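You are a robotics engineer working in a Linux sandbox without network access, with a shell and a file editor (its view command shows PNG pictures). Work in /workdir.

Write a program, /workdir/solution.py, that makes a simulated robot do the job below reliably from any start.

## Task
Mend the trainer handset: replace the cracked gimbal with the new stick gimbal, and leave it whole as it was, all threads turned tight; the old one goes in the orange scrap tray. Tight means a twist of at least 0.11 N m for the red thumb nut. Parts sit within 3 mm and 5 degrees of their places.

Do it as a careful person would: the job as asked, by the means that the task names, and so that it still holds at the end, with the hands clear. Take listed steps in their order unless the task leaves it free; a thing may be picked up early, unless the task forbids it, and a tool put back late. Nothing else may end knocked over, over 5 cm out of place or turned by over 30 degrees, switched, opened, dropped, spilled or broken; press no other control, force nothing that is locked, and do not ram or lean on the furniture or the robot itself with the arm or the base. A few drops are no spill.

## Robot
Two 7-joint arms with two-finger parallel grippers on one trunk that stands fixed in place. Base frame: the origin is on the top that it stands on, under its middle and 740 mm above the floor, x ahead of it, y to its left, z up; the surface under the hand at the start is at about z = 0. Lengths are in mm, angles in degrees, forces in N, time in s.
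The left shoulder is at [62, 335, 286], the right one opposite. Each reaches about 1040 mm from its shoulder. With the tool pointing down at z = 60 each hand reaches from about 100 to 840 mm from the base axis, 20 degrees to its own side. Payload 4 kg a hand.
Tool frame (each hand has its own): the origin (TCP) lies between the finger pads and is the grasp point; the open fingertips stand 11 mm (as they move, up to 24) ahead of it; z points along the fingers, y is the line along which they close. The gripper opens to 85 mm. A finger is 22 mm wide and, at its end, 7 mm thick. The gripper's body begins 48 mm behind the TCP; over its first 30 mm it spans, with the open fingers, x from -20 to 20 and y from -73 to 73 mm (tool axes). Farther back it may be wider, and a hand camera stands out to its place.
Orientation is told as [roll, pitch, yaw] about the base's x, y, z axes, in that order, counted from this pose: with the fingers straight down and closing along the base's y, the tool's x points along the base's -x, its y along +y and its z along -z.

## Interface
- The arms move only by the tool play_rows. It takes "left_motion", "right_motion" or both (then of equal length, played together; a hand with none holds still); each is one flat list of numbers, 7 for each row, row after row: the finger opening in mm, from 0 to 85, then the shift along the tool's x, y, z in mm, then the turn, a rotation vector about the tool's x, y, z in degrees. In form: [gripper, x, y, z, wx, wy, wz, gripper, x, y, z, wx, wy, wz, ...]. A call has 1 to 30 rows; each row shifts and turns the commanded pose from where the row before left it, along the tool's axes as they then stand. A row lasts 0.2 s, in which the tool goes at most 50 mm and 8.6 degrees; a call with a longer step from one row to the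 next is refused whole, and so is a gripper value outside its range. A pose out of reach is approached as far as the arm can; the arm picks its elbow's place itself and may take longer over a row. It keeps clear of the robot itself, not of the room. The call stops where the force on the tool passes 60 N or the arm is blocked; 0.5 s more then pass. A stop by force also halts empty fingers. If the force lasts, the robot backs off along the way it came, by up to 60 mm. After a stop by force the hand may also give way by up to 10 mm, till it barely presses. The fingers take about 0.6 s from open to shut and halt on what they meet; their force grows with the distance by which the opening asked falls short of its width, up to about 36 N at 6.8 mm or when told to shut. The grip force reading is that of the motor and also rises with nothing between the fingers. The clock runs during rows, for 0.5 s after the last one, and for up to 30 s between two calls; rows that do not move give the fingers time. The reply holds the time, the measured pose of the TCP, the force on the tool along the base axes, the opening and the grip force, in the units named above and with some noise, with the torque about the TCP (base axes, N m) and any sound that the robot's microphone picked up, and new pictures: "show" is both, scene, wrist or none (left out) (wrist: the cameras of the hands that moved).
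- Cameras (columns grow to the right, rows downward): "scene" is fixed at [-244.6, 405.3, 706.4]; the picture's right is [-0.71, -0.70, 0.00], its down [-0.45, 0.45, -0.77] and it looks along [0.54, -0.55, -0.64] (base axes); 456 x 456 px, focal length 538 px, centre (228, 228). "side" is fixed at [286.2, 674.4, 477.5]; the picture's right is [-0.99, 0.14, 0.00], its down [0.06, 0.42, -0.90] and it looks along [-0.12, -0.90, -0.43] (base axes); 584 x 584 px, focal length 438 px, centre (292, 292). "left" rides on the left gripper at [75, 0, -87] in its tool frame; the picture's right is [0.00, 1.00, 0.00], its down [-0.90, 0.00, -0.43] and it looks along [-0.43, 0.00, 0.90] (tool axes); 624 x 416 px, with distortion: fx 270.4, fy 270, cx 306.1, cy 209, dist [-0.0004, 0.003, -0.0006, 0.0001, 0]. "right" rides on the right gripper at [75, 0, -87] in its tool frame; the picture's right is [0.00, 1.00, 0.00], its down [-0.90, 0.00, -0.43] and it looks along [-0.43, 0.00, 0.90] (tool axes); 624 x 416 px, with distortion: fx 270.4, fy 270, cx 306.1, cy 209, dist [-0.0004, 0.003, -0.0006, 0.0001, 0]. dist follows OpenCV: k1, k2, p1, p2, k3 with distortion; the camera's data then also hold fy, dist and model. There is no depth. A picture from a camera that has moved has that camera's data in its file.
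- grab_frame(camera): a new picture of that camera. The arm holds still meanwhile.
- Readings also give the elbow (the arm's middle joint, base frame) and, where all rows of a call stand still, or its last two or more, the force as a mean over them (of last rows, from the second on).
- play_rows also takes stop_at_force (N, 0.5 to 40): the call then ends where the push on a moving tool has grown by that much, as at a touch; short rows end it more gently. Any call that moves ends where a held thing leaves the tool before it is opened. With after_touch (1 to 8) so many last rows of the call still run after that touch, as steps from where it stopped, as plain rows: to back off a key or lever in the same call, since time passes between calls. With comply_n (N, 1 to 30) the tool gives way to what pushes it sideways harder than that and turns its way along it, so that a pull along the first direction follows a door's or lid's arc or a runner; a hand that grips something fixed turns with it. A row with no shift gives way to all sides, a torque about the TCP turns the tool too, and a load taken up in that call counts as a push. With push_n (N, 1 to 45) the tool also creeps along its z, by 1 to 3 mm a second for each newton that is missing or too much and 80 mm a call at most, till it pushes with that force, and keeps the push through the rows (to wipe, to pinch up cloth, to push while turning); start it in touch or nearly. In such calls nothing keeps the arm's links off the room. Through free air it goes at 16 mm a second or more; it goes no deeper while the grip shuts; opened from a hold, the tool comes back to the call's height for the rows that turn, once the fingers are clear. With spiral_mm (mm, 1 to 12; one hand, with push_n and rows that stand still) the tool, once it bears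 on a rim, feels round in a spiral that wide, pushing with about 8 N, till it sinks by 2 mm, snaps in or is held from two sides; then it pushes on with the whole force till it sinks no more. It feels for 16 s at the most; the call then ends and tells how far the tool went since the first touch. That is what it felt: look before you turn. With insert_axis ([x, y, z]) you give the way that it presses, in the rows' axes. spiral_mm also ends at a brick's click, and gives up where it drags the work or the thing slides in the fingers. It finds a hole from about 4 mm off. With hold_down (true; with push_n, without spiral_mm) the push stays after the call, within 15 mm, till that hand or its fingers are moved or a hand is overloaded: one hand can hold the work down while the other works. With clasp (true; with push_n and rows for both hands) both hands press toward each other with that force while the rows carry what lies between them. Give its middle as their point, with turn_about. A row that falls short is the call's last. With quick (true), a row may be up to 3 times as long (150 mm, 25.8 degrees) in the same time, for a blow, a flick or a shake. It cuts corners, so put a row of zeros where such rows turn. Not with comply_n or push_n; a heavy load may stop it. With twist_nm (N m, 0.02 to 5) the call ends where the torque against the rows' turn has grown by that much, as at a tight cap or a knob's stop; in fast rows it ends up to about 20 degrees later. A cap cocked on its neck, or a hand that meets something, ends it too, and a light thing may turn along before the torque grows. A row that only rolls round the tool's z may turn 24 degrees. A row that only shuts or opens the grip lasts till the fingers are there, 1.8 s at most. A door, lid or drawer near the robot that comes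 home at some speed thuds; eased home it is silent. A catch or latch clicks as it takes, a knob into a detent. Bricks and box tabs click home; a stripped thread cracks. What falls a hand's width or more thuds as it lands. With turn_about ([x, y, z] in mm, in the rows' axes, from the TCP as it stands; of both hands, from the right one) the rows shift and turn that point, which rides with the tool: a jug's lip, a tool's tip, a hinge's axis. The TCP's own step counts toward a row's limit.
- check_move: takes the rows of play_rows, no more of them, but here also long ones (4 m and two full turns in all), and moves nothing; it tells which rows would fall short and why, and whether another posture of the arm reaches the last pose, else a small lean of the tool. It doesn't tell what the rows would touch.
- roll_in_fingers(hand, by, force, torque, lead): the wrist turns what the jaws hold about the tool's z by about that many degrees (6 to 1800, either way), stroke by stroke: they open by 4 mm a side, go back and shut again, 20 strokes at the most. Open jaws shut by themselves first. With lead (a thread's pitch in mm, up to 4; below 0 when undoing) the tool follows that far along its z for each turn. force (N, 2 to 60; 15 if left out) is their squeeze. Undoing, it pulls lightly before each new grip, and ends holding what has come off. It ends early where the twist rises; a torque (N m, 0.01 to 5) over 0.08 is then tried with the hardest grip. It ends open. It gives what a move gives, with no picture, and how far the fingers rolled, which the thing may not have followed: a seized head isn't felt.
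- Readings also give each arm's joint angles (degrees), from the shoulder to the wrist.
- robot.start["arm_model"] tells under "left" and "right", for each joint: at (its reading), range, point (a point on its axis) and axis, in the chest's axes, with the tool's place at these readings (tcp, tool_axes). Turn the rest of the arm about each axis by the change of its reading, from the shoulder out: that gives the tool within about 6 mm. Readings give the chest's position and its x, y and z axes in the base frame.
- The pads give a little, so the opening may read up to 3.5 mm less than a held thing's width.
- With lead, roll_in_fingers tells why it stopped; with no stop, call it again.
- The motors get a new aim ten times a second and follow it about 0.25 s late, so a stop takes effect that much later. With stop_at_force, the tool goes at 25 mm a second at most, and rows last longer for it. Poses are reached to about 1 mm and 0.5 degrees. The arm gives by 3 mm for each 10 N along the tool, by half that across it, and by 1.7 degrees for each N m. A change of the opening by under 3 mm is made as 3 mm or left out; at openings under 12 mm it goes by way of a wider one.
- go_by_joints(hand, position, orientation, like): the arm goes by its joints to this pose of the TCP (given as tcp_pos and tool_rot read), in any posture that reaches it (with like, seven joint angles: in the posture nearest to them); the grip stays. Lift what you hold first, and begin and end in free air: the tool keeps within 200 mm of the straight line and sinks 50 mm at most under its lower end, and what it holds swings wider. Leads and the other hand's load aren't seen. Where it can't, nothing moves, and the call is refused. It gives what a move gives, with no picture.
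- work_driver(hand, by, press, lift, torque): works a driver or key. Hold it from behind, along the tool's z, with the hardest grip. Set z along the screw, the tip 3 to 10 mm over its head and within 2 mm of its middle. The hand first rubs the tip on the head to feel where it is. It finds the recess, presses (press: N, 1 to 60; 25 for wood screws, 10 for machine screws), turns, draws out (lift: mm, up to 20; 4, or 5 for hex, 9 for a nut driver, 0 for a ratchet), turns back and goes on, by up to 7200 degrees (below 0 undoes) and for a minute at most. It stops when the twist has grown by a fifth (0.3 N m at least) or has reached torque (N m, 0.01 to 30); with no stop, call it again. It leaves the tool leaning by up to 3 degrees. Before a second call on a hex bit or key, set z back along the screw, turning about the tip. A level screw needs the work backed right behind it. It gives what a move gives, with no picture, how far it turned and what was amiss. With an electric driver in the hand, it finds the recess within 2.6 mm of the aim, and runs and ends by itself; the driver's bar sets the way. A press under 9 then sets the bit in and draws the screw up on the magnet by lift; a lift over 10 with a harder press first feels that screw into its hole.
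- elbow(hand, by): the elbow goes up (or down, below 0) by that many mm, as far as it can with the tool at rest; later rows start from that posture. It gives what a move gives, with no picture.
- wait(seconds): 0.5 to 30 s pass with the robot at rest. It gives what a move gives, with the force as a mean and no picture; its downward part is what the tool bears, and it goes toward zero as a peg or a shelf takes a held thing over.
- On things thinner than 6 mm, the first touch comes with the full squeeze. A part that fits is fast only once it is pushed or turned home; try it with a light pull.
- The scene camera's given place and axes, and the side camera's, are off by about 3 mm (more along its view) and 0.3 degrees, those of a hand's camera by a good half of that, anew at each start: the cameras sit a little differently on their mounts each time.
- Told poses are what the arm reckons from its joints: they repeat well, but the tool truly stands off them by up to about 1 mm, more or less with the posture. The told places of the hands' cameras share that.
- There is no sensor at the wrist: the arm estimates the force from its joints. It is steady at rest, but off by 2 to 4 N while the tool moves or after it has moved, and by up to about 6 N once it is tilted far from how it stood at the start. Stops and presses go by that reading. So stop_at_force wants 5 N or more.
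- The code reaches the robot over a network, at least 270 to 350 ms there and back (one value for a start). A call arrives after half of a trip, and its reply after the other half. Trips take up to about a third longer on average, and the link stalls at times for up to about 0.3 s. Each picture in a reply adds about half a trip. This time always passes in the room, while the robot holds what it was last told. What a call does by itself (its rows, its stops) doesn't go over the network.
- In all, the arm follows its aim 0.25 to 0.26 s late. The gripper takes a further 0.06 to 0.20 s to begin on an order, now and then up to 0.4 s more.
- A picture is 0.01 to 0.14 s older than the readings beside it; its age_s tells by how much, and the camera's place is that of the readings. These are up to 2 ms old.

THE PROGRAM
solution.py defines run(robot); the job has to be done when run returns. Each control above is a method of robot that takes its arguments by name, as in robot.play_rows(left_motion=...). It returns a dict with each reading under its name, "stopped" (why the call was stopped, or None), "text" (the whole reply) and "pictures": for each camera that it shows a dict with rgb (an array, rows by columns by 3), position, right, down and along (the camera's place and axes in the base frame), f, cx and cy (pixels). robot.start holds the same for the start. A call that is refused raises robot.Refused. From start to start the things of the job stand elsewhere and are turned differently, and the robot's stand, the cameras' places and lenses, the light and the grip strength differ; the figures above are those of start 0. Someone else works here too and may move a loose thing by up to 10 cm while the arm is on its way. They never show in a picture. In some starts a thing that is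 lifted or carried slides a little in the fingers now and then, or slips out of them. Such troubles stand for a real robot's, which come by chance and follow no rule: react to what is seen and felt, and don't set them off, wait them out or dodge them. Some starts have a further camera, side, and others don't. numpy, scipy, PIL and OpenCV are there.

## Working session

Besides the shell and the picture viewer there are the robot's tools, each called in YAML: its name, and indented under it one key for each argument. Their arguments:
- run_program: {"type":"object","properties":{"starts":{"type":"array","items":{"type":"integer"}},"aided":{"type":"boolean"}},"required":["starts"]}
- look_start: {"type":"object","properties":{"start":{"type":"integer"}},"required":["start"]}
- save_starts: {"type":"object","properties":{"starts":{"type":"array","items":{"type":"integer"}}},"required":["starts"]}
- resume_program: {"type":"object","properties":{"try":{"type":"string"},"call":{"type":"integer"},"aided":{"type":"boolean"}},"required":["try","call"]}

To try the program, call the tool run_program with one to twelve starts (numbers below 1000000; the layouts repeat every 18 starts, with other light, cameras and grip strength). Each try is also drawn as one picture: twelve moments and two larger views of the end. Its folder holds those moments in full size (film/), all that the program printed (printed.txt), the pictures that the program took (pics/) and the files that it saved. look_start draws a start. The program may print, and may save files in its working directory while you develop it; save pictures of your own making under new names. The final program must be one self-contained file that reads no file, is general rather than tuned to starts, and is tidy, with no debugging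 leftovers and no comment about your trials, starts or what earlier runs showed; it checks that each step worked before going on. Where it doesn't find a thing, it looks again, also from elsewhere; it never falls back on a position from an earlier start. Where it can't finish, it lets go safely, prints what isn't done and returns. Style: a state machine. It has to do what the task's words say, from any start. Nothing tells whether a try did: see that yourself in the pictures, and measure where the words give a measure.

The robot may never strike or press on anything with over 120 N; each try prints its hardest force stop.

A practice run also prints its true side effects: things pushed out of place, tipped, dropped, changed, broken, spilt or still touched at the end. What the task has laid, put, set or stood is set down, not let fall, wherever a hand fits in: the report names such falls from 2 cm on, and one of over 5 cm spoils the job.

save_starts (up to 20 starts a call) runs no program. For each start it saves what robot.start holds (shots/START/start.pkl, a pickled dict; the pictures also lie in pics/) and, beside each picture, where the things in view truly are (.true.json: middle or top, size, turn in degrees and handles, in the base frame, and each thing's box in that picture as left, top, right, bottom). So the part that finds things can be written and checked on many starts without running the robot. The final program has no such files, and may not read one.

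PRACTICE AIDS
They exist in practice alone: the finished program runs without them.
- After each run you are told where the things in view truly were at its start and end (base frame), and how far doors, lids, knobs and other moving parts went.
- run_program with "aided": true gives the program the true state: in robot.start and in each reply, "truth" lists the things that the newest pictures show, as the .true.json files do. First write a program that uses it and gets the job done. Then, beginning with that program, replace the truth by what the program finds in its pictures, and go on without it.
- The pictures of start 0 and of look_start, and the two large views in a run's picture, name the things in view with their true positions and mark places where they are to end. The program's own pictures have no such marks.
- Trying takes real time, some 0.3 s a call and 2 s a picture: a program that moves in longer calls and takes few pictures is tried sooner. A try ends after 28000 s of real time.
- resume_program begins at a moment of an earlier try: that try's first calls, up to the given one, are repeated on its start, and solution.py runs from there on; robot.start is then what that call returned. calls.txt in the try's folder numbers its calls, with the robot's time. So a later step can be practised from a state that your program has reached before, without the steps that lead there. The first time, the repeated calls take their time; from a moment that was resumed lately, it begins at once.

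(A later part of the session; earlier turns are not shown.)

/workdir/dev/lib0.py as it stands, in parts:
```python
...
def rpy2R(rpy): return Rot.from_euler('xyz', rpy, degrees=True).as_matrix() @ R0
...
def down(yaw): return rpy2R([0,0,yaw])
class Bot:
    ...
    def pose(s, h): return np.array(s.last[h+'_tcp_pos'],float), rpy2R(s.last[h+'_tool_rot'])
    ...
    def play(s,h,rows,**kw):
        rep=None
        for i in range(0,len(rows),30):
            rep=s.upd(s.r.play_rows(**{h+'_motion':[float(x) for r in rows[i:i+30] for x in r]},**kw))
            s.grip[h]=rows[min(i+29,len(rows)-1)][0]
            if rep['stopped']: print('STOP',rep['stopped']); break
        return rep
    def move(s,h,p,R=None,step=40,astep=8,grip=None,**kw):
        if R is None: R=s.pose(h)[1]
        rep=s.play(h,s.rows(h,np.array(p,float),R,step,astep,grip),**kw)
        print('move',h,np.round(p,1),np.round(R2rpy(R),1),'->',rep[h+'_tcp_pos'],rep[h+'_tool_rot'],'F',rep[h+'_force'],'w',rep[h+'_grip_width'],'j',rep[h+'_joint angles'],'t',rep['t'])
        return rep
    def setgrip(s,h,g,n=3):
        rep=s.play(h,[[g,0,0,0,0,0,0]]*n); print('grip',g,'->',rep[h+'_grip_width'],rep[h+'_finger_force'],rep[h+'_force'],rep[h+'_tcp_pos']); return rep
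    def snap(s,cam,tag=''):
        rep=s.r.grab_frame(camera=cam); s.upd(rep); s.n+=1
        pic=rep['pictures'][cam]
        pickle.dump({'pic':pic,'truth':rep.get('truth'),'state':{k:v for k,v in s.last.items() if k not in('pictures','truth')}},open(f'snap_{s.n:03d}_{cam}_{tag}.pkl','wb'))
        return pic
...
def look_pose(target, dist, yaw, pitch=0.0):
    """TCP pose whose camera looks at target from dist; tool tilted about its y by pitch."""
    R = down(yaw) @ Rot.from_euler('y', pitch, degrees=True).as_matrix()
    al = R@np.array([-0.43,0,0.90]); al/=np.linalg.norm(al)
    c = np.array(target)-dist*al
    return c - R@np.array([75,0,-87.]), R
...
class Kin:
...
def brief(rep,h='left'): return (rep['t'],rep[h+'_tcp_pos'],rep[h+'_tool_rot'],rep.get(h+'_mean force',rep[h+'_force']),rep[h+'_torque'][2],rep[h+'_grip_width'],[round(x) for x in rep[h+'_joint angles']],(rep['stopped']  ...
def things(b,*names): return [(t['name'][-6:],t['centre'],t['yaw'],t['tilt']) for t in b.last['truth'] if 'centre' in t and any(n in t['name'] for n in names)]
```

View /workdir/dev/a.png

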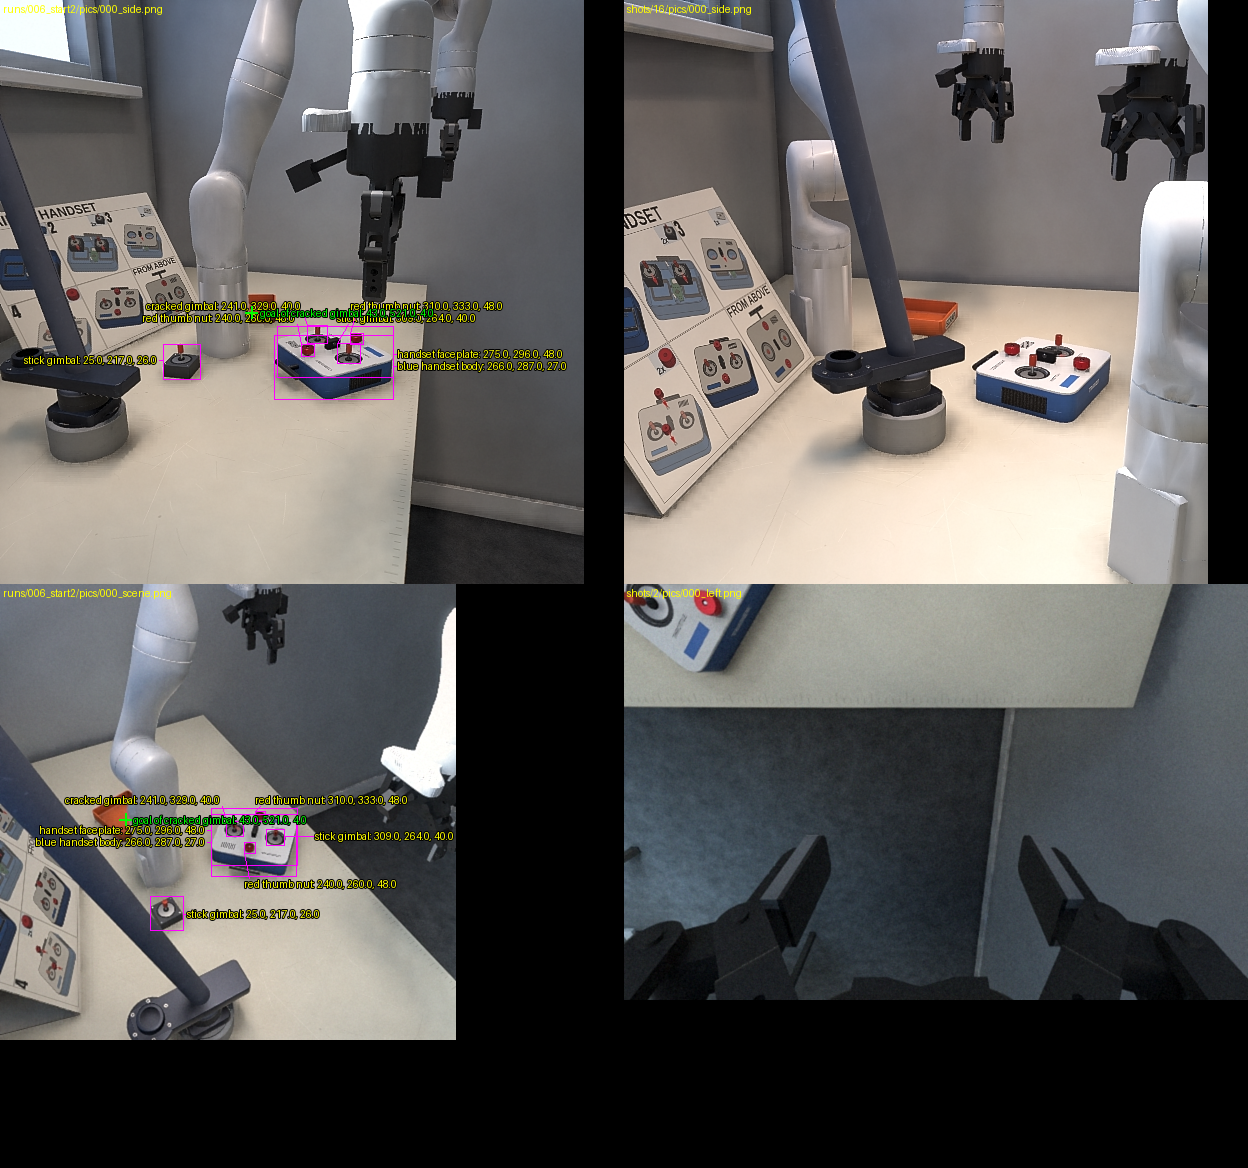

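resume_program:
  try: "005_start0"
  call: 128
  aided: true

```text
start 0: the program ran to its end; ended at 502 s after 32 calls; force stops 0; side effects: trainer face is still touched; picture: runs/007_start0/film.png
truly, at the start (base frame, mm): blue handset body middle [265.0, -69.0, 27.0], turned -40.0 degrees; stick gimbal middle [221.0, -49.0, 40.0], turned -40.0 degrees; stick gimbal middle [85.0, 73.0, 26.0], turned 155.0 degrees; handset faceplate middle [257.0, -80.0, 48.0], turned -40.0 degrees; red thumb nut middle [224.0, -118.0, 48.0], turned -40.0 degrees; red thumb nut middle [290.0, -41.0, 48.0], turned -40.0 degrees; cracked gimbal middle [292.0, -110.0, 40.0], turned -40.0 degrees; orange scrap tray top [335.0, -306.0, 4.0], turned 101.0 degrees; leaflet middle [543.0, 10.0, 133.0], turned -91.0 degrees; orange scrap tray middle [335.0, -306.0, 15.0], turned -79.0 degrees
truly, at the end (base frame, mm): blue handset body middle [265.0, -72.0, 27.0], turned -36.0 degrees; stick gimbal middle [219.0, -55.0, 40.0], turned -36.0 degrees; stick gimbal middle [85.0, 73.0, 26.0], turned 155.0 degrees; handset faceplate middle [257.0, -83.0, 110.0], turned -36.0 degrees; red thumb nut middle [331.0, 121.0, 7.0], turned 157.0 degrees; red thumb nut middle [330.0, 189.0, 7.0], turned 8.0 degrees; cracked gimbal middle [295.0, -111.0, 40.0], turned -36.0 degrees; orange scrap tray top [335.0, -306.0, 4.0], turned 101.0 degrees; orange scrap tray middle [335.0, -306.0, 15.0], turned -79.0 degrees; leaflet middle [543.0, 10.0, 133.0], turned -91.0 degrees
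.0, -104.8], [0.8, -2.0, 0.7], 0.17, 40.0, [106, 51, 75, 101, -53, 71, -93], '')
10 4.0 (469.3, [258.3, -84.9, 128.9], [0.2, 0.1, 15.1], [1.4, -1.9, -0.6], 0.21, 40.0, [27, 52, -68, 97, 52, 69, 56], '')
20 4.8 (474.1, [257.5, -84.4, 129.4], [-0.2, -0.1, -104.8], [0.8, -1.6, 0.6], 0.07, 40.0, [59, 32, -8, 99, 5, 50, -144], '')
10 4.4 (478.5, [257.6, -84.7, 128.9], [0.2, 0.2, 15.0], [-0.8, -0.8, 0.3], 0.2, 40.0, [24, 68, -90, 97, 68, 88, 44], '')
5 2.3 (480.8, [257.9, -85.1, 130.1], [0.3, -0.5, 135.6], [1.2, -1.3, 0.6], 0.16, 40.0, [56, 33, -11, 98, 7, 50, -26], '')
move left [258 -85 130] [ 0.  0. 55.] -> [258.2, -84.4, 129.4] [-0.4, -0.1, 54.6] F [0.6, -1.2, 1.5] w 40.0 j [43.1, 36.1, -32.9, 98.4, 24.2, 52.5, 39.4] t 483.9
[('t body', [266.0, -73.0, 27.0], -37.0, 0), ('eplate', [257.0, -84.0, 48.0], -36.0, 0)]
move left [257. -84.  90.] [ 0.   0.  54.3] -> [257.6, -84.7, 90.7] [0.1, -0.2, 54.1] F [0.2, -0.8, 1.6] w 31.9 j [44.5, 39.9, -30.9, 100.2, 26.6, 47.7, 38.0] t 486.1
move left [257. -84.  68.] [ 0.   0.  54.3] -> [256.5, -84.3, 67.6] [0.3, 0.2, 54.5] F [-0.1, -1.3, 1.7] w 31.9 j [45.0, 42.0, -29.7, 101.5, 27.8, 44.1, 36.7] t 488.2
grip 0 -> 12.1 35.2 [1.0, -1.7, 1.8] [256.6, -84.5, 67.7]
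move left [257. -84.  73.] [ 0.   0.  54.3] -> [256.7, -84.2, 72.8] [0.1, -0.2, 54.4] F [0.1, -1.8, -0.2] w 12.1 j [45.3, 41.4, -29.7, 101.3, 27.8, 44.9, 36.6] t 492.4
[('t body', [265.0, -72.0, 27.0], -36.0, 0), ('eplate', [257.0, -83.0, 53.0], -36.0, 1)]
move left [257. -84.  80.] [ 0.   0.  54.3] -> [257.1, -83.5, 80.5] [-0.4, -0.1, 54.0] F [-1.0, -2.5, 0.3] w 12.1 j [45.0, 40.4, -30.1, 101.6, 27.7, 45.3, 37.0] t 494.1
[('t body', [265.0, -72.0, 27.0], -36.0, 0), ('eplate', [258.0, -83.0, 61.0], -36.0, 1)]
move left [257. -84.  90.] [ 0.   0.  54.3] -> [256.9, -83.9, 89.8] [0.1, 0.3, 54.4] F [0.7, -1.6, 1.0] w 12.1 j [44.1, 39.8, -31.1, 100.7, 26.4, 46.9, 37.9] t 496.1
[('t body', [265.0, -72.0, 27.0], -36.0, 0), ('eplate', [257.0, -83.0, 70.0], -36.0, 0)]
move left [257. -84. 110.] [ 0.   0.  54.3] -> [257.3, -84.4, 110.3] [0.0, -0.2, 54.4] F [-1.0, -1.6, 0.8] w 12.1 j [43.8, 38.0, -32.0, 99.3, 25.3, 50.2, 38.7] t 498.6
[('t body', [265.0, -72.0, 27.0], -36.0, 0), ('eplate', [258.0, -83.0, 91.0], -36.0, 0)]
move left [257. -84. 130.] [ 0.   0.  54.3] -> [256.9, -84.2, 129.9] [0.1, -0.2, 54.4] F [-0.5, -1.6, -0.2] w 12.1 j [43.1, 36.3, -33.1, 98.1, 24.0, 53.0, 39.7] t 501.0
[('t body', [265.0, -72.0, 27.0], -36.0, 0), ('eplate', [257.0, -83.0, 110.0], -36.0, 1)]
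```

```bash
cd /workdir; cat runs/007_start0/printed.txt | cut -c1-220 | head -22; tail -1 runs/007_start0/calls.txt; ls runs/007_start0/*.pkl
```

```text
move left [288.2 -42.1  88.1] [ 0.   0.1 95.8] -> [287.8, -42.5, 88.5] [0.0, 0.1, 95.8] F [-0.6, -0.6, 0.8] w 20.5 j [23.9, 47.7, -56.1, 104.7, 48.4, 55.2, -17.4] t 441.6
move left [288 -43 150] [ 0.   0.1 95.8] -> [288.5, -42.5, 149.9] [0.0, 0.1, 95.8] F [-0.2, -0.9, 0.8] w 20.5 j [20.7, 43.1, -62.0, 100.6, 42.5, 63.2, -12.9] t 442.8
(446.6, [330.2, 100.7, 150.2], [0.0, 0.1, 120.0], [0.2, -0.2, 1.1], -0.05, 20.5, [39, 19, -2, 117, 1, 44, 19], '')
move left [330 190  35] [0.0e+00 1.0e-01 1.2e+02] -> [330.2, 188.9, 34.7] [0.0, 0.1, 119.9] F [0.7, -3.0, 1.9] w 20.5 j [26.2, 31.1, -1.4, 132.8, 2.3, 16.0, 30.5] t 449.0
STOP stopped in row 14 (left hand): the force on the tool changed by as much as was asked; the commanded pose now lies on the row's line, as far along as the tool got
(452.5, [329.6, 189.3, 24.4], [0.0, 0.1, 119.9], [0.4, -2.2, 2.3], 0.2, 20.5, [26, 33, -1, 133, 2, 14, 30], 'stopped in row 14 (left hand): the force on the tool changed')
grip 40 -> 40.0 0.0 [0.2, -2.1, 2.0] [329.5, 189.3, 24.3]
move left [330 190 130] [0.000e+00 1.000e-01 1.199e+02] -> [330.5, 189.9, 130.0] [-0.1, 0.2, 119.9] F [-0.4, -0.9, 1.0] w 40.0 j [24.4, 15.9, -3.4, 127.2, 1.5, 36.7, 31.3] t 455.9
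move left [258 -85 130] [  0.   0. 135.] -> [258.1, -85.4, 129.5] [-0.2, -0.2, 135.0] F [0.3, -1.9, 1.1] w 40.0 j [63.4, 32.0, -1.5, 98.5, 1.2, 49.9, -20.4] t 458.5
5 3.0 (461.5, [257.8, -84.9, 129.1], [0.2, 0.0, 15.1], [-0.3, -1.6, 1.2], 0.14, 40.0, [24, 62, -83, 97, 63, 80, 48], '')
10 3.8 (465.3, [257.7, -85.0, 129.3], [0.1, 0.0, -104.8], [0.8, -2.0, 0.7], 0.17, 40.0, [106, 51, 75, 101, -53, 71, -93], '')
10 4.0 (469.3, [258.3, -84.9, 128.9], [0.2, 0.1, 15.1], [1.4, -1.9, -0.6], 0.21, 40.0, [27, 52, -68, 97, 52, 69, 56], '')
20 4.8 (474.1, [257.5, -84.4, 129.4], [-0.2, -0.1, -104.8], [0.8, -1.6, 0.6], 0.07, 40.0, [59, 32, -8, 99, 5, 50, -144], '')
10 4.4 (478.5, [257.6, -84.7, 128.9], [0.2, 0.2, 15.0], [-0.8, -0.8, 0.3], 0.2, 40.0, [24, 68, -90, 97, 68, 88, 44], '')
5 2.3 (480.8, [257.9, -85.1, 130.1], [0.3, -0.5, 135.6], [1.2, -1.3, 0.6], 0.16, 40.0, [56, 33, -11, 98, 7, 50, -26], '')
move left [258 -85 130] [ 0.  0. 55.] -> [258.2, -84.4, 129.4] [-0.4, -0.1, 54.6] F [0.6, -1.2, 1.5] w 40.0 j [43.1, 36.1, -32.9, 98.4, 24.2, 52.5, 39.4] t 483.9
[('t body', [266.0, -73.0, 27.0], -37.0, 0), ('eplate', [257.0, -84.0, 48.0], -36.0, 0)]
move left [257. -84.  90.] [ 0.   0.  54.3] -> [257.6, -84.7, 90.7] [0.1, -0.2, 54.1] F [0.2, -0.8, 1.6] w 31.9 j [44.5, 39.9, -30.9, 100.2, 26.6, 47.7, 38.0] t 486.1
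move left [257. -84.  68.] [ 0.   0.  54.3] -> [256.5, -84.3, 67.6] [0.3, 0.2, 54.5] F [-0.1, -1.3, 1.7] w 31.9 j [45.0, 42.0, -29.7, 101.5, 27.8, 44.1, 36.7] t 488.2
grip 0 -> 12.1 35.2 [1.0, -1.7, 1.8] [256.6, -84.5, 67.7]
move left [257. -84.  73.] [ 0.   0.  54.3] -> [256.7, -84.2, 72.8] [0.1, -0.2, 54.4] F [0.1, -1.8, -0.2] w 12.1 j [45.3, 41.4, -29.7, 101.3, 27.8, 44.9, 36.6] t 492.4
[('t body', [265.0, -72.0, 27.0], -36.0, 0), ('eplate', [257.0, -83.0, 53.0], -36.0, 1)]
160 501.4 s grab_frame
runs/007_start0/snap_001_left_plate.pkl
runs/007_start0/snap_002_left_plate.pkl
runs/007_start0/snap_003_left_plate.pkl
runs/007_start0/snap_004_left_held.pkl
runs/007_start0/snap_005_left_held.pkl
runs/007_start0/snap_006_left_held.pkl
runs/007_start0/snap_007_left_held.pkl
runs/007_start0/snap_008_left_held.pkl
runs/007_start0/snap_009_left_held.pkl
```

```bash
cd /workdir; cat > dev/sn.py <<'E'
import sys,pickle,glob
from PIL import Image, ImageDraw
# usage: sn.py run cols scale idx...
run,cols,sc=sys.argv[1],int(sys.argv[2]),float(sys.argv[3])
ims=[]
for a in sys.argv[4:]:
    i,_,box=a.partition(':')
    f=glob.glob(f'runs/{run}*/snap_{int(i):03d}_*')[0]; im=Image.fromarray(pickle.load(open(f,'rb'))['pic']['rgb'])
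    if box: im=im.crop(tuple(map(int,box.split(','))))
    im=im.resize((int(im.width*sc),int(im.height*sc)),Image.BICUBIC); ImageDraw.Draw(im).text((3,3),f.split('/')[-1],fill=(255,255,0)); ims.append(im)
w=max(i.width for i in ims);h=max(i.height for i in ims)
M=Image.new('RGB',(w*cols,h*((len(ims)+cols-1)//cols)))
for k,j in enumerate(ims): M.paste(j,((k%cols)*w,(k//cols)*h))
M.save('dev/a.png')
E
python3 dev/sn.py 007 2 1 1 4 6 9
cat > dev/e6.py <<'E'
import time
def run(robot):
    b=Bot(robot); h='left'; b.grip[h]=0; T=time.time()
    b.move(h,[257,-84,130]); b.move(h,[440,-170,130],down(60)) if False else None
    b.move(h,[230,100,130]); b.move(h,[340,330,130],down(90)); b.move(h,[340,330,45])
    rep=b.play(h,[[0,0,0,1,0,0,0]]*22,stop_at_force=5); print(brief(rep))
    b.setgrip(h,35); b.move(h,[340,330,130]); b.snap(h,'platedown'); print(things(b,'plate','body','gimbal'),time.time()-T)
    c=np.array([257,-83,30.])
    for yaw in (144,54):
        p,R=look_pose(c,215,yaw,0); b.move(h,p,R,grip=85); b.snap(h,'open')
    g=[t for t in b.last['truth'] if 'cracked' in t['name']][0]; gx,gy=g['centre'][:2]; yaw=g['yaw']+180
    b.move(h,[gx,gy,100],down(yaw),grip=62); b.snap(h,'pre')
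    b.move(h,[gx,gy,70]); rep=b.play(h,[[62,0,0,1.5,0,0,0]]*15,stop_at_force=6); print(brief(rep)); b.snap(h,'at')
    b.setgrip(h,0)
    for k in range(6):
        rep=b.play(h,[[0,0,0,-1,0,0,0]]*2+[[0,0,0,0,0,0,0]]*2); print(brief(rep),rep['text'].split('\n')[-1])
    b.snap(h,'up'); print(things(b,'body','gimbal'),time.time()-T)
    b.move(h,[gx,gy,125],step=8); b.snap(h,'up'); print(things(b,'body','gimbal'))
    b.snap('scene'); b.snap('side')
    b.move(h,[335,-306,125]); b.move(h,[335,-306,50]);rep=b.play(h,[[0,0,0,1,0,0,0]]*22,stop_at_force=5); print(brief(rep)); b.setgrip(h,62)
    b.move(h,[335,-306,130])
    for yaw,d in ((144,160),(99,160),(54,160),(-36,160)):
        p,R=look_pose([gx,gy,15],d+30,yaw,0); b.move(h,p,R,grip=85); b.snap(h,'pocket')
    print(things(b,'body','gimbal'),time.time()-T)
    for yaw in (155,200,245):
        p,R=look_pose([85,73,15],200,yaw,-10); b.move(h,p+[0,0,0],R,grip=85); b.snap(h,'new')
E
cat dev/lib0.py dev/start0.py dev/e6.py > solution.py
```

```text
(no output)
```

View /workdir/dev/a.png

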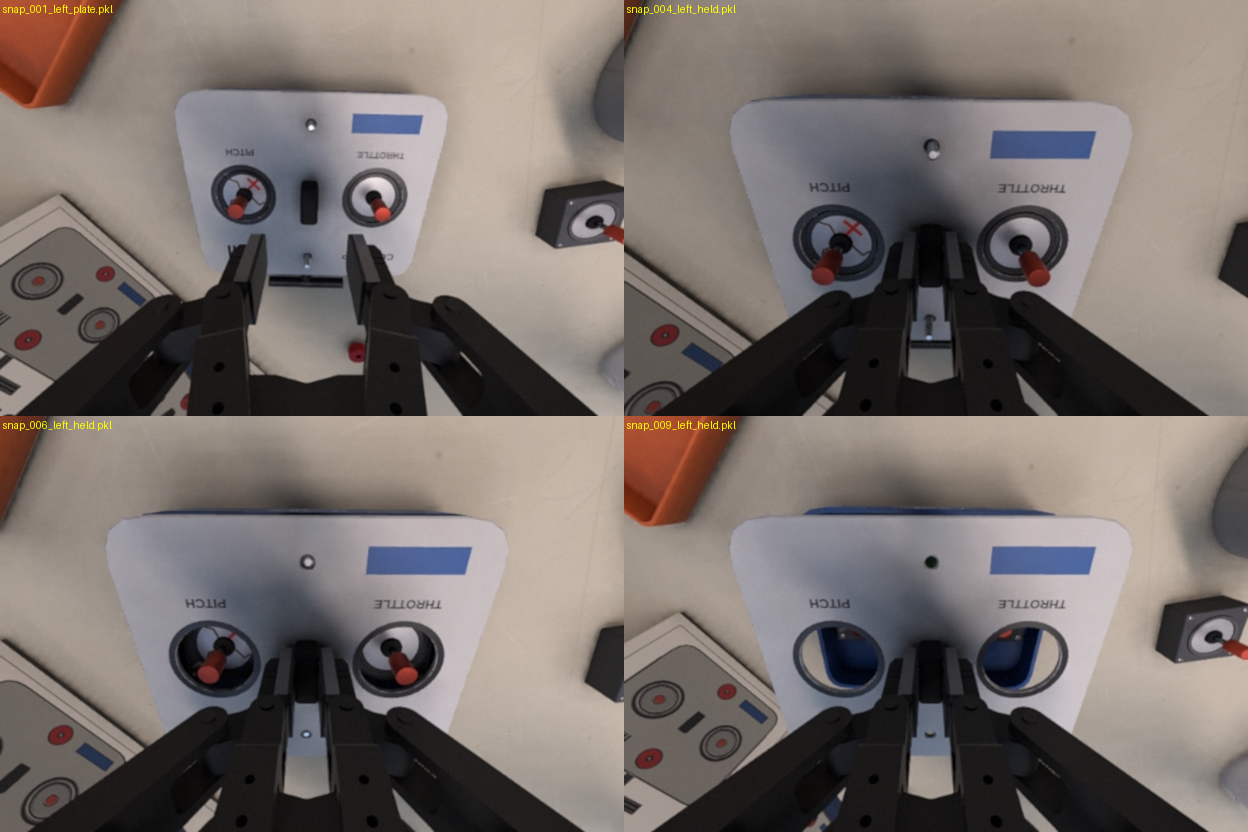

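resume_program:
  try: "007_start0"
  call: 160
  aided: true

```text
start 0: the program ran to its end; ended at 584 s after 48 calls; force stops 0; side effects: none; picture: runs/008_start0/film.png
truly, at the start (base frame, mm): blue handset body middle [265.0, -69.0, 27.0], turned -40.0 degrees; stick gimbal middle [221.0, -49.0, 40.0], turned -40.0 degrees; stick gimbal middle [85.0, 73.0, 26.0], turned 155.0 degrees; handset faceplate middle [257.0, -80.0, 48.0], turned -40.0 degrees; red thumb nut middle [224.0, -118.0, 48.0], turned -40.0 degrees; red thumb nut middle [290.0, -41.0, 48.0], turned -40.0 degrees; cracked gimbal middle [292.0, -110.0, 40.0], turned -40.0 degrees; orange scrap tray top [335.0, -306.0, 4.0], turned 101.0 degrees; leaflet middle [543.0, 10.0, 133.0], turned -91.0 degrees; orange scrap tray middle [335.0, -306.0, 15.0], turned -79.0 degrees
truly, at the end (base frame, mm): blue handset body middle [266.0, -72.0, 27.0], turned -36.0 degrees; stick gimbal middle [219.0, -55.0, 40.0], turned -36.0 degrees; stick gimbal middle [85.0, 73.0, 26.0], turned 155.0 degrees; handset faceplate middle [339.0, 330.0, 10.0], turned 0.0 degrees; red thumb nut middle [331.0, 121.0, 7.0], turned 157.0 degrees; red thumb nut middle [330.0, 189.0, 7.0], turned 8.0 degrees; cracked gimbal middle [335.0, -306.0, 30.0], turned -36.0 degrees; orange scrap tray top [335.0, -306.0, 4.0], turned 101.0 degrees; orange scrap tray middle [335.0, -306.0, 15.0], turned -79.0 degrees; leaflet middle [543.0, 10.0, 133.0], turned -91.0 degrees
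-36.0, 0), ('gimbal', [219.0, -55.0, 40.0], -36.0, 0), ('gimbal', [85.0, 73.0, 26.0], 155.0, 0), ('gimbal', [295.0, -111.0, 117.0], -36.0, 0)]
move left [ 335 -306  125] [1.000e-01 1.000e-01 1.442e+02] -> [335.0, -306.6, 124.8] [0.0, -0.1, 144.3] F [0.3, -0.8, -0.7] w 48.0 j [64.1, 65.3, -10.6, 30.4, 9.5, 84.7, -33.7] t 553.0
move left [ 335 -306   50] [ 0.000e+00 -1.000e-01  1.443e+02] -> [335.3, -305.9, 50.5] [0.1, 0.0, 144.3] F [0.9, -0.4, -0.5] w 48.0 j [63.7, 68.3, -10.2, 37.5, 9.7, 74.6, -34.3] t 554.4
STOP stopped in row 16 (left hand): the force on the tool changed by as much as was asked; the commanded pose now lies on the row's line, as far along as the tool got
(558.4, [334.9, -306.6, 38.4], [0.2, 0.0, 144.3], [1.2, -0.3, 2.0], 0.19, 48.0, [64, 69, -10, 38, 10, 73, -34], 'stopped in row 16 (left hand): the force on the tool changed')
grip 62 -> 62.0 0.1 [1.1, -0.4, 1.4] [334.9, -306.6, 38.4]
move left [ 335 -306  130] [  0.2   0.  144.3] -> [334.5, -305.2, 130.3] [0.2, 0.0, 144.2] F [-0.3, -0.9, 0.6] w 62.0 j [64.1, 64.5, -10.1, 31.2, 9.0, 84.6, -33.6] t 561.6
move left [ 300.6 -115.1   99.4] [  0.   0. 144.] -> [300.9, -115.3, 97.4] [0.1, 0.0, 144.2] F [0.0, -1.4, 1.4] w 84.7 j [54.3, 40.1, -11.4, 90.9, 9.4, 49.9, -33.4] t 564.3
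move left [ 296.1 -117.8   99.4] [ 0.  0. 99.] -> [296.4, -117.5, 99.3] [-0.3, 0.0, 98.8] F [0.9, -0.7, 2.4] w 84.7 j [48.1, 41.7, -23.1, 90.5, 19.8, 51.7, 2.9] t 567.0
move left [ 290.9 -116.6   99.4] [ 0.  0. 54.] -> [290.5, -117.2, 100.1] [0.3, 0.1, 53.9] F [1.0, -0.7, 0.7] w 84.7 j [41.8, 44.4, -34.9, 90.5, 29.1, 54.7, 39.9] t 569.6
move left [ 289.4 -106.9   99.4] [  0.   0. -36.] -> [289.4, -106.5, 98.9] [0.0, -0.1, -36.2] F [-0.6, -1.2, 1.0] w 84.7 j [30.7, 52.1, -56.7, 92.6, 48.1, 62.6, 115.2] t 573.3
[('t body', [266.0, -72.0, 27.0], -36.0, 0), ('gimbal', [219.0, -55.0, 40.0], -36.0, 0), ('gimbal', [85.0, 73.0, 26.0], 155.0, 0), ('gimbal', [335.0, -306.0, 30.0], -36.0, 0)] 98.03427529335022
move left [109.7  61.5 105.1] [  0. -10. 155.] -> [170.4, 2.8, 102.2] [-3.9, -7.0, -145.1] F [0.9, 0.2, 1.7] w 84.7 j [29.2, 99.1, -124.8, 118.9, 76.7, 117.5, 175.1] t 578.0
move left [110.6  82.3 105.1] [   0.  -10. -160.] -> [111.9, 81.9, 105.6] [0.3, -9.9, -160.0] F [-0.1, -1.7, 1.3] w 84.7 j [25.5, 89.9, -122.1, 137.1, 66.8, 101.3, 173.1] t 580.1
move left [ 96.5  97.7 105.1] [   0.  -10. -115.] -> [96.8, 96.5, 106.5] [-0.5, -9.5, -115.0] F [-0.3, -1.8, 0.7] w 84.7 j [13.7, 40.2, -86.5, 145.0, 64.2, 41.3, 145.6] t 583.7
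```

```bash
cd /workdir; cat runs/008_start0/printed.txt | cut -c1-220 | head -30; tail -1 runs/008_start0/calls.txt; ls runs/008_start0/ | grep pkl | tr '\n' ' '
```

```text
move left [257 -84 130] [ 0.2  0.  54.1] -> [256.9, -83.9, 129.4] [0.2, 0.0, 54.1] F [0.0, -1.3, -0.6] w 12.1 j [42.7, 36.4, -33.4, 98.1, 24.0, 53.0, 40.2] t 501.5
move left [230 100 130] [ 0.2  0.  54.1] -> [230.1, 100.0, 129.9] [-0.1, 0.2, 54.2] F [1.1, -1.5, 0.2] w 12.1 j [21.2, 18.4, -39.0, 129.2, 18.8, 37.7, 52.0] t 503.3
move left [340 330 130] [ 0.  0. 90.] -> [340.2, 330.2, 130.6] [-0.2, -0.2, 89.9] F [0.3, -0.9, -0.4] w 12.1 j [-20.7, 15.0, -24.6, 130.5, 11.0, 36.1, 78.0] t 505.7
move left [340 330  45] [-0.2 -0.2 89.9] -> [339.3, 329.0, 44.9] [0.0, -0.3, 89.8] F [-0.1, -0.2, 0.4] w 12.1 j [-9.9, 28.8, -13.2, 136.6, 23.7, 16.6, 65.7] t 507.1
STOP stopped in row 19 (left hand): the force on the tool changed by as much as was asked; the commanded pose now lies on the row's line, as far along as the tool got
(511.8, [339.9, 328.6, 29.2], [0.0, 0.0, 89.8], [0.3, -1.7, 3.1], 0.03, 12.1, [-8, 32, -10, 137, 25, 13, 64], 'stopped in row 19 (left hand): the force on the tool changed')
grip 35 -> 35.2 0.1 [0.4, -1.4, 1.4] [339.5, 329.3, 29.1]
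move left [340 330 130] [ 0.   0.  89.8] -> [339.7, 329.2, 129.9] [-0.2, -0.1, 89.8] F [0.9, -1.1, 0.8] w 35.2 j [-22.7, 15.4, -27.2, 130.6, 12.2, 36.1, 76.7] t 515.3
[('t body', [266.0, -72.0, 27.0], -36.0, 0), ('gimbal', [219.0, -55.0, 40.0], -36.0, 0), ('gimbal', [85.0, 73.0, 26.0], 155.0, 0), ('eplate', [339.0, 330.0, 10.0], 0.0, 0), ('gimbal', [295.0, -111.0, 40.0], -36.0, 0)] 21
move left [271.3 -93.4 137. ] [  0.   0. 144.] -> [272.8, -92.8, 136.5] [0.0, -0.3, 144.1] F [-0.5, -1.1, 0.7] w 85.1 j [53.0, 33.9, -15.5, 94.9, 10.7, 52.9, -36.5] t 519.7
move left [246.6 -97.3 137. ] [ 0.  0. 54.] -> [246.3, -97.5, 136.6] [0.0, -0.1, 53.9] F [1.1, -1.3, 1.2] w 85.1 j [41.8, 38.0, -39.0, 96.1, 28.0, 56.0, 35.3] t 523.7
move left [ 295. -111.  100.] [  0.   0. 144.] -> [294.3, -111.1, 99.9] [0.1, 0.0, 144.2] F [2.0, -1.0, 2.8] w 62.5 j [53.8, 39.4, -12.9, 92.1, 10.6, 49.6, -35.0] t 528.2
move left [ 295. -111.   70.] [1.000e-01 0.000e+00 1.442e+02] -> [295.1, -111.0, 70.8] [0.1, 0.0, 144.2] F [0.6, -1.5, 0.8] w 62.5 j [54.2, 42.1, -12.2, 93.4, 11.3, 45.8, -35.4] t 529.8
(533.6, [295.4, -110.7, 47.6], [0.1, 0.0, 144.2], [0.1, -1.2, 1.4], 0.14, 62.5, [54, 44, -12, 94, 12, 43, -36], '')
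grip 0 -> 48.4 35.6 [0.2, -0.8, 3.8] [295.3, -111.3, 48.4]
(537.9, [295.4, -111.0, 49.6], [0.1, 0.0, 144.2], [0.57, -1.39, 0.43], 0.16, 48.4, [54, 44, -12, 94, 12, 43, -36], '') chest axes: [[1.0, 0.0, 0.0], [0.0, 1.0, 0.0], [0.0, 0.0, 1.0]]
(539.6, [295.3, -111.1, 51.5], [0.1, 0.0, 144.2], [0.32, -1.69, 0.28], -0.03, 48.0, [54, 44, -12, 94, 12, 43, -36], '') chest axes: [[1.0, 0.0, 0.0], [0.0, 1.0, 0.0], [0.0, 0.0, 1.0]]
(541.3, [295.4, -111.2, 53.4], [0.1, 0.0, 144.2], [0.12, -1.3, 0.13], 0.06, 48.0, [54, 44, -12, 94, 12, 43, -36], '') chest axes: [[1.0, 0.0, 0.0], [0.0, 1.0, 0.0], [0.0, 0.0, 1.0]]
(542.9, [295.0, -111.0, 55.7], [0.1, 0.0, 144.2], [0.12, -1.53, 0.81], 0.1, 48.0, [54, 44, -12, 94, 12, 44, -36], '') chest axes: [[1.0, 0.0, 0.0], [0.0, 1.0, 0.0], [0.0, 0.0, 1.0]]
(544.6, [295.2, -110.7, 57.7], [0.1, 0.0, 144.2], [0.31, -1.45, 0.66], 0.01, 48.0, [54, 43, -12, 94, 12, 44, -36], '') chest axes: [[1.0, 0.0, 0.0], [0.0, 1.0, 0.0], [0.0, 0.0, 1.0]]
(546.2, [295.1, -110.5, 59.3], [0.1, 0.0, 144.2], [0.54, -1.45, 0.78], 0.11, 48.0, [54, 43, -12, 94, 12, 44, -36], '') chest axes: [[1.0, 0.0, 0.0], [0.0, 1.0, 0.0], [0.0, 0.0, 1.0]]
[('t body', [266.0, -72.0, 27.0], -36.0, 0), ('gimbal', [219.0, -55.0, 40.0], -36.0, 0), ('gimbal', [85.0, 73.0, 26.0], 155.0, 0), ('gimbal', [295.0, -110.0, 51.0], -36.0, 0)] 61.03097128868103
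move left [ 295. -111.  125.] [1.000e-01 0.000e+00 1.442e+02] -> [294.7, -111.4, 125.6] [0.1, 0.1, 144.2] F [-0.5, -1.5, 0.6] w 48.0 j [53.6, 37.2, -13.2, 90.5, 9.8, 53.3, -34.2] t 549.5
[('t body', [266.0, -72.0, 27.0], -36.0, 0), ('gimbal', [219.0, -55.0, 40.0], -36.0, 0), ('gimbal', [85.0, 73.0, 26.0], 155.0, 0), ('gimbal', [295.0, -111.0, 117.0], -36.0, 0)]
move left [ 335 -306  125] [1.000e-01 1.000e-01 1.442e+02] -> [335.0, -306.6, 124.8] [0.0, -0.1, 144.3] F [0.3, -0.8, -0.7] w 48.0 j [64.1, 65.3, -10.6, 30.4, 9.5, 84.7, -33.7] t 553.0
move left [ 335 -306   50] [ 0.000e+00 -1.000e-01  1.443e+02] -> [335.3, -305.9, 50.5] [0.1, 0.0, 144.3] F [0.9, -0.4, -0.5] w 48.0 j [63.7, 68.3, -10.2, 37.5, 9.7, 74.6, -34.3] t 554.4
STOP stopped in row 16 (left hand): the force on the tool changed by as much as was asked; the commanded pose now lies on the row's line, as far along as the tool got
(558.4, [334.9, -306.6, 38.4], [0.2, 0.0, 144.3], [1.2, -0.3, 2.0], 0.19, 48.0, [64, 69, -10, 38, 10, 73, -34], 'stopped in row 16 (left hand): the force on the tool changed')
grip 62 -> 62.0 0.1 [1.1, -0.4, 1.4] [334.9, -306.6, 38.4]
move left [ 335 -306  130] [  0.2   0.  144.3] -> [334.5, -305.2, 130.3] [0.2, 0.0, 144.2] F [-0.3, -0.9, 0.6] w 62.0 j [64.1, 64.5, -10.1, 31.2, 9.0, 84.6, -33.6] t 561.6
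208 584.0 s grab_frame
snap_001_left_platedown.pkl snap_002_left_open.pkl snap_003_left_open.pkl snap_004_left_pre.pkl snap_005_left_at.pkl snap_006_left_up.pkl snap_007_left_up.pkl snap_008_scene_.pkl snap_009_side_.pkl snap_010_left_pocket.pkl snap_011_left_pocket.pkl snap_012_left_pocket.pkl snap_013_left_pocket.pkl snap_014_left_new.pkl snap_015_left_new.pkl snap_016_left_new.pkl 
```

```bash
cd /workdir; python3 dev/sn.py 008 2 1.6 2:130,40,500,330 3:130,40,500,330 10:130,40,500,330 12:130,40,500,330 7:130,100,500,390 16:130,40,500,330
```

```text
(no output)
```

View /workdir/dev/a.png

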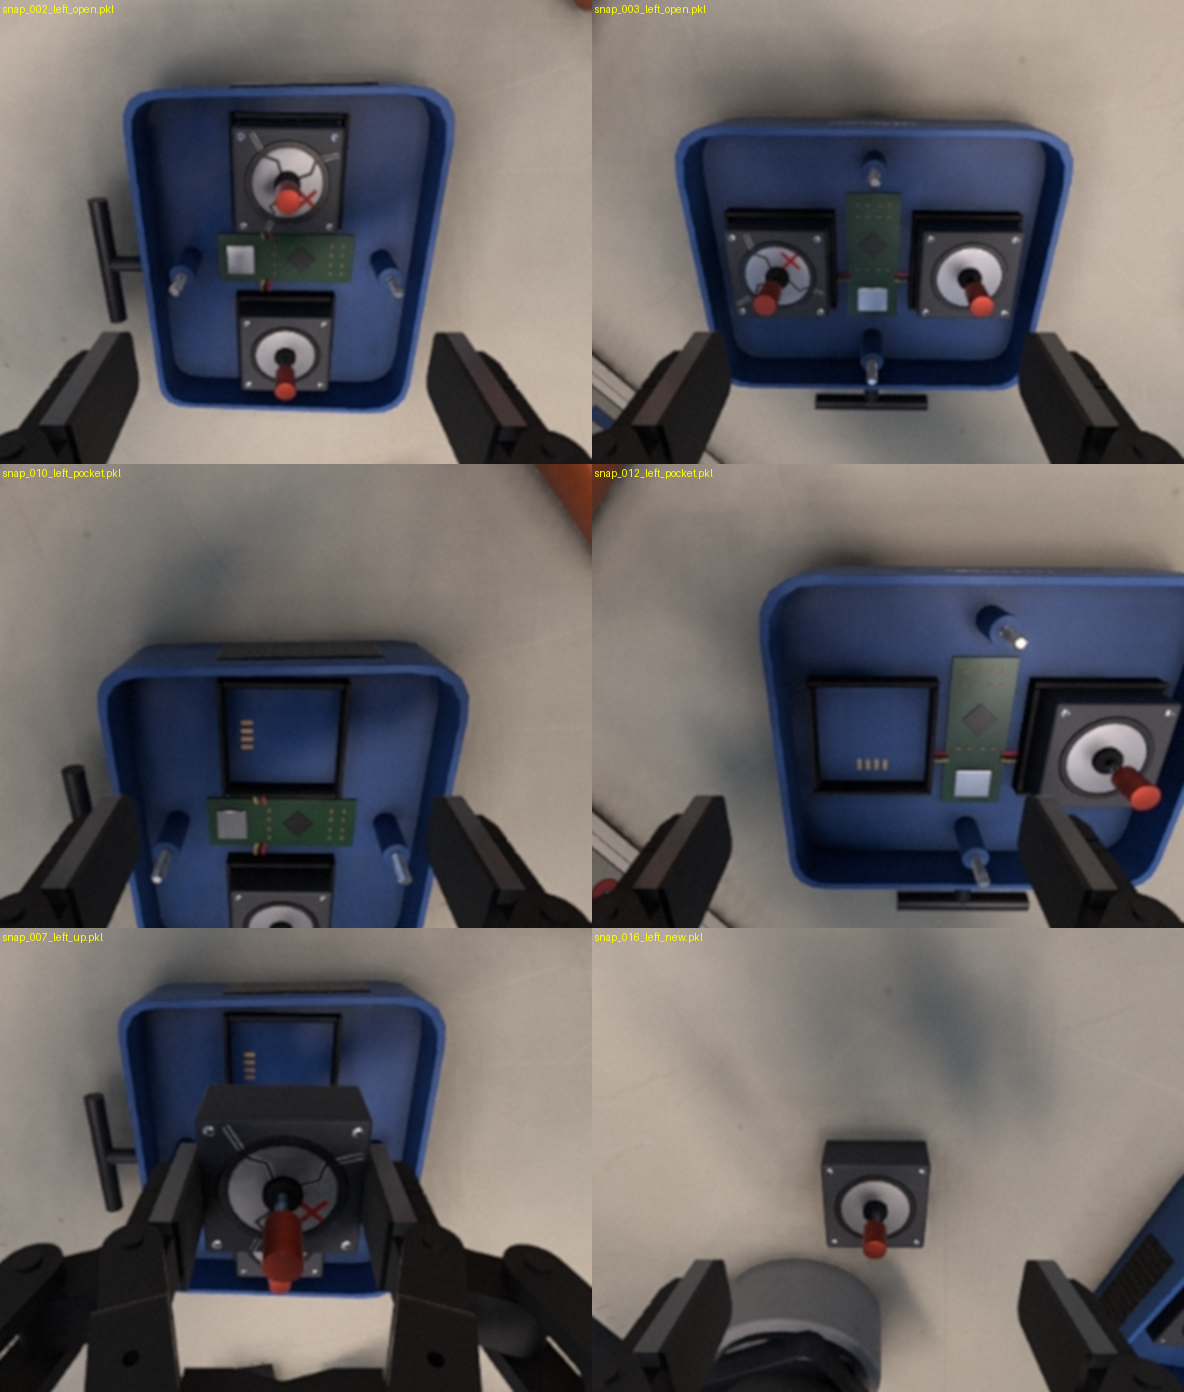

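```bash
cd /workdir; cat > dev/e7.py <<'E'
import time
def run(robot):
    b=Bot(robot); T=time.time()
    g=[t for t in robot.start['truth'] if t['name']=='stick gimbal' and t['centre'][2]<30][0]; gx,gy=g['centre'][:2]
    print('gimbal',g)
    if abs(gx-342)<2:
        h='left'; k=Kin(robot.start,h); yaw=95
        b.move(h,[400,100,330]); b.move(h,[gx,gy,200],down(yaw)); b.move(h,[gx,gy,70],grip=65); b.move(h,[gx,gy,30],step=10); b.setgrip(h,0); b.move(h,[gx,gy,200])
        b.move(h,[350,50,330])
        R=rpy2R([-80,0,0])@Rot.from_euler('z',-90,degrees=True).as_matrix()
        print(R[:,2])
        b.move(h,[350,-50,300],R)
        for n in range(2):
            b.snap('scene'); b.snap('side')
            R=np.array(rpy2R([0,0,90])); R=Rot.from_euler('x',55,degrees=True).as_matrix()@R
            b.move('right',[350,-220,330],R,grip=85); b.snap('right')
            p,R=b.pose(h); b.move(h,p,R@Rot.from_euler('z',-40,degrees=True).as_matrix())
        print(time.time()-T)
        return
    for h in ('left','right'):
        k=Kin(robot.start,h); base=k.pt[0][:2]
        for tilt in (0,10,20,30):
          for n in range(4):
            yaw=g['yaw']+90*n
            for sg in ((1,) if tilt==0 else (1,-1)):
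                R=down(yaw)@Rot.from_euler('y',sg*tilt,degrees=True).as_matrix()
                p=np.array([gx,gy,12.])-R[:,2]*15
                w=p-R[:,2]*310; d=np.linalg.norm(w-[*base,286])
                if not 243<d<730: continue
                rows=b.rows(h,p,R,step=1e4,astep=1e3)
                t=robot.check_move(**{h+'_motion':[float(v) for r in rows for v in r]})['text']
                print(h,round(yaw),sg*tilt,round(d),t[22:] if 'short' in t else t)
    print(time.time()-T)
E
cat dev/lib0.py dev/e7.py > solution.py
```

```text
(no output)
```

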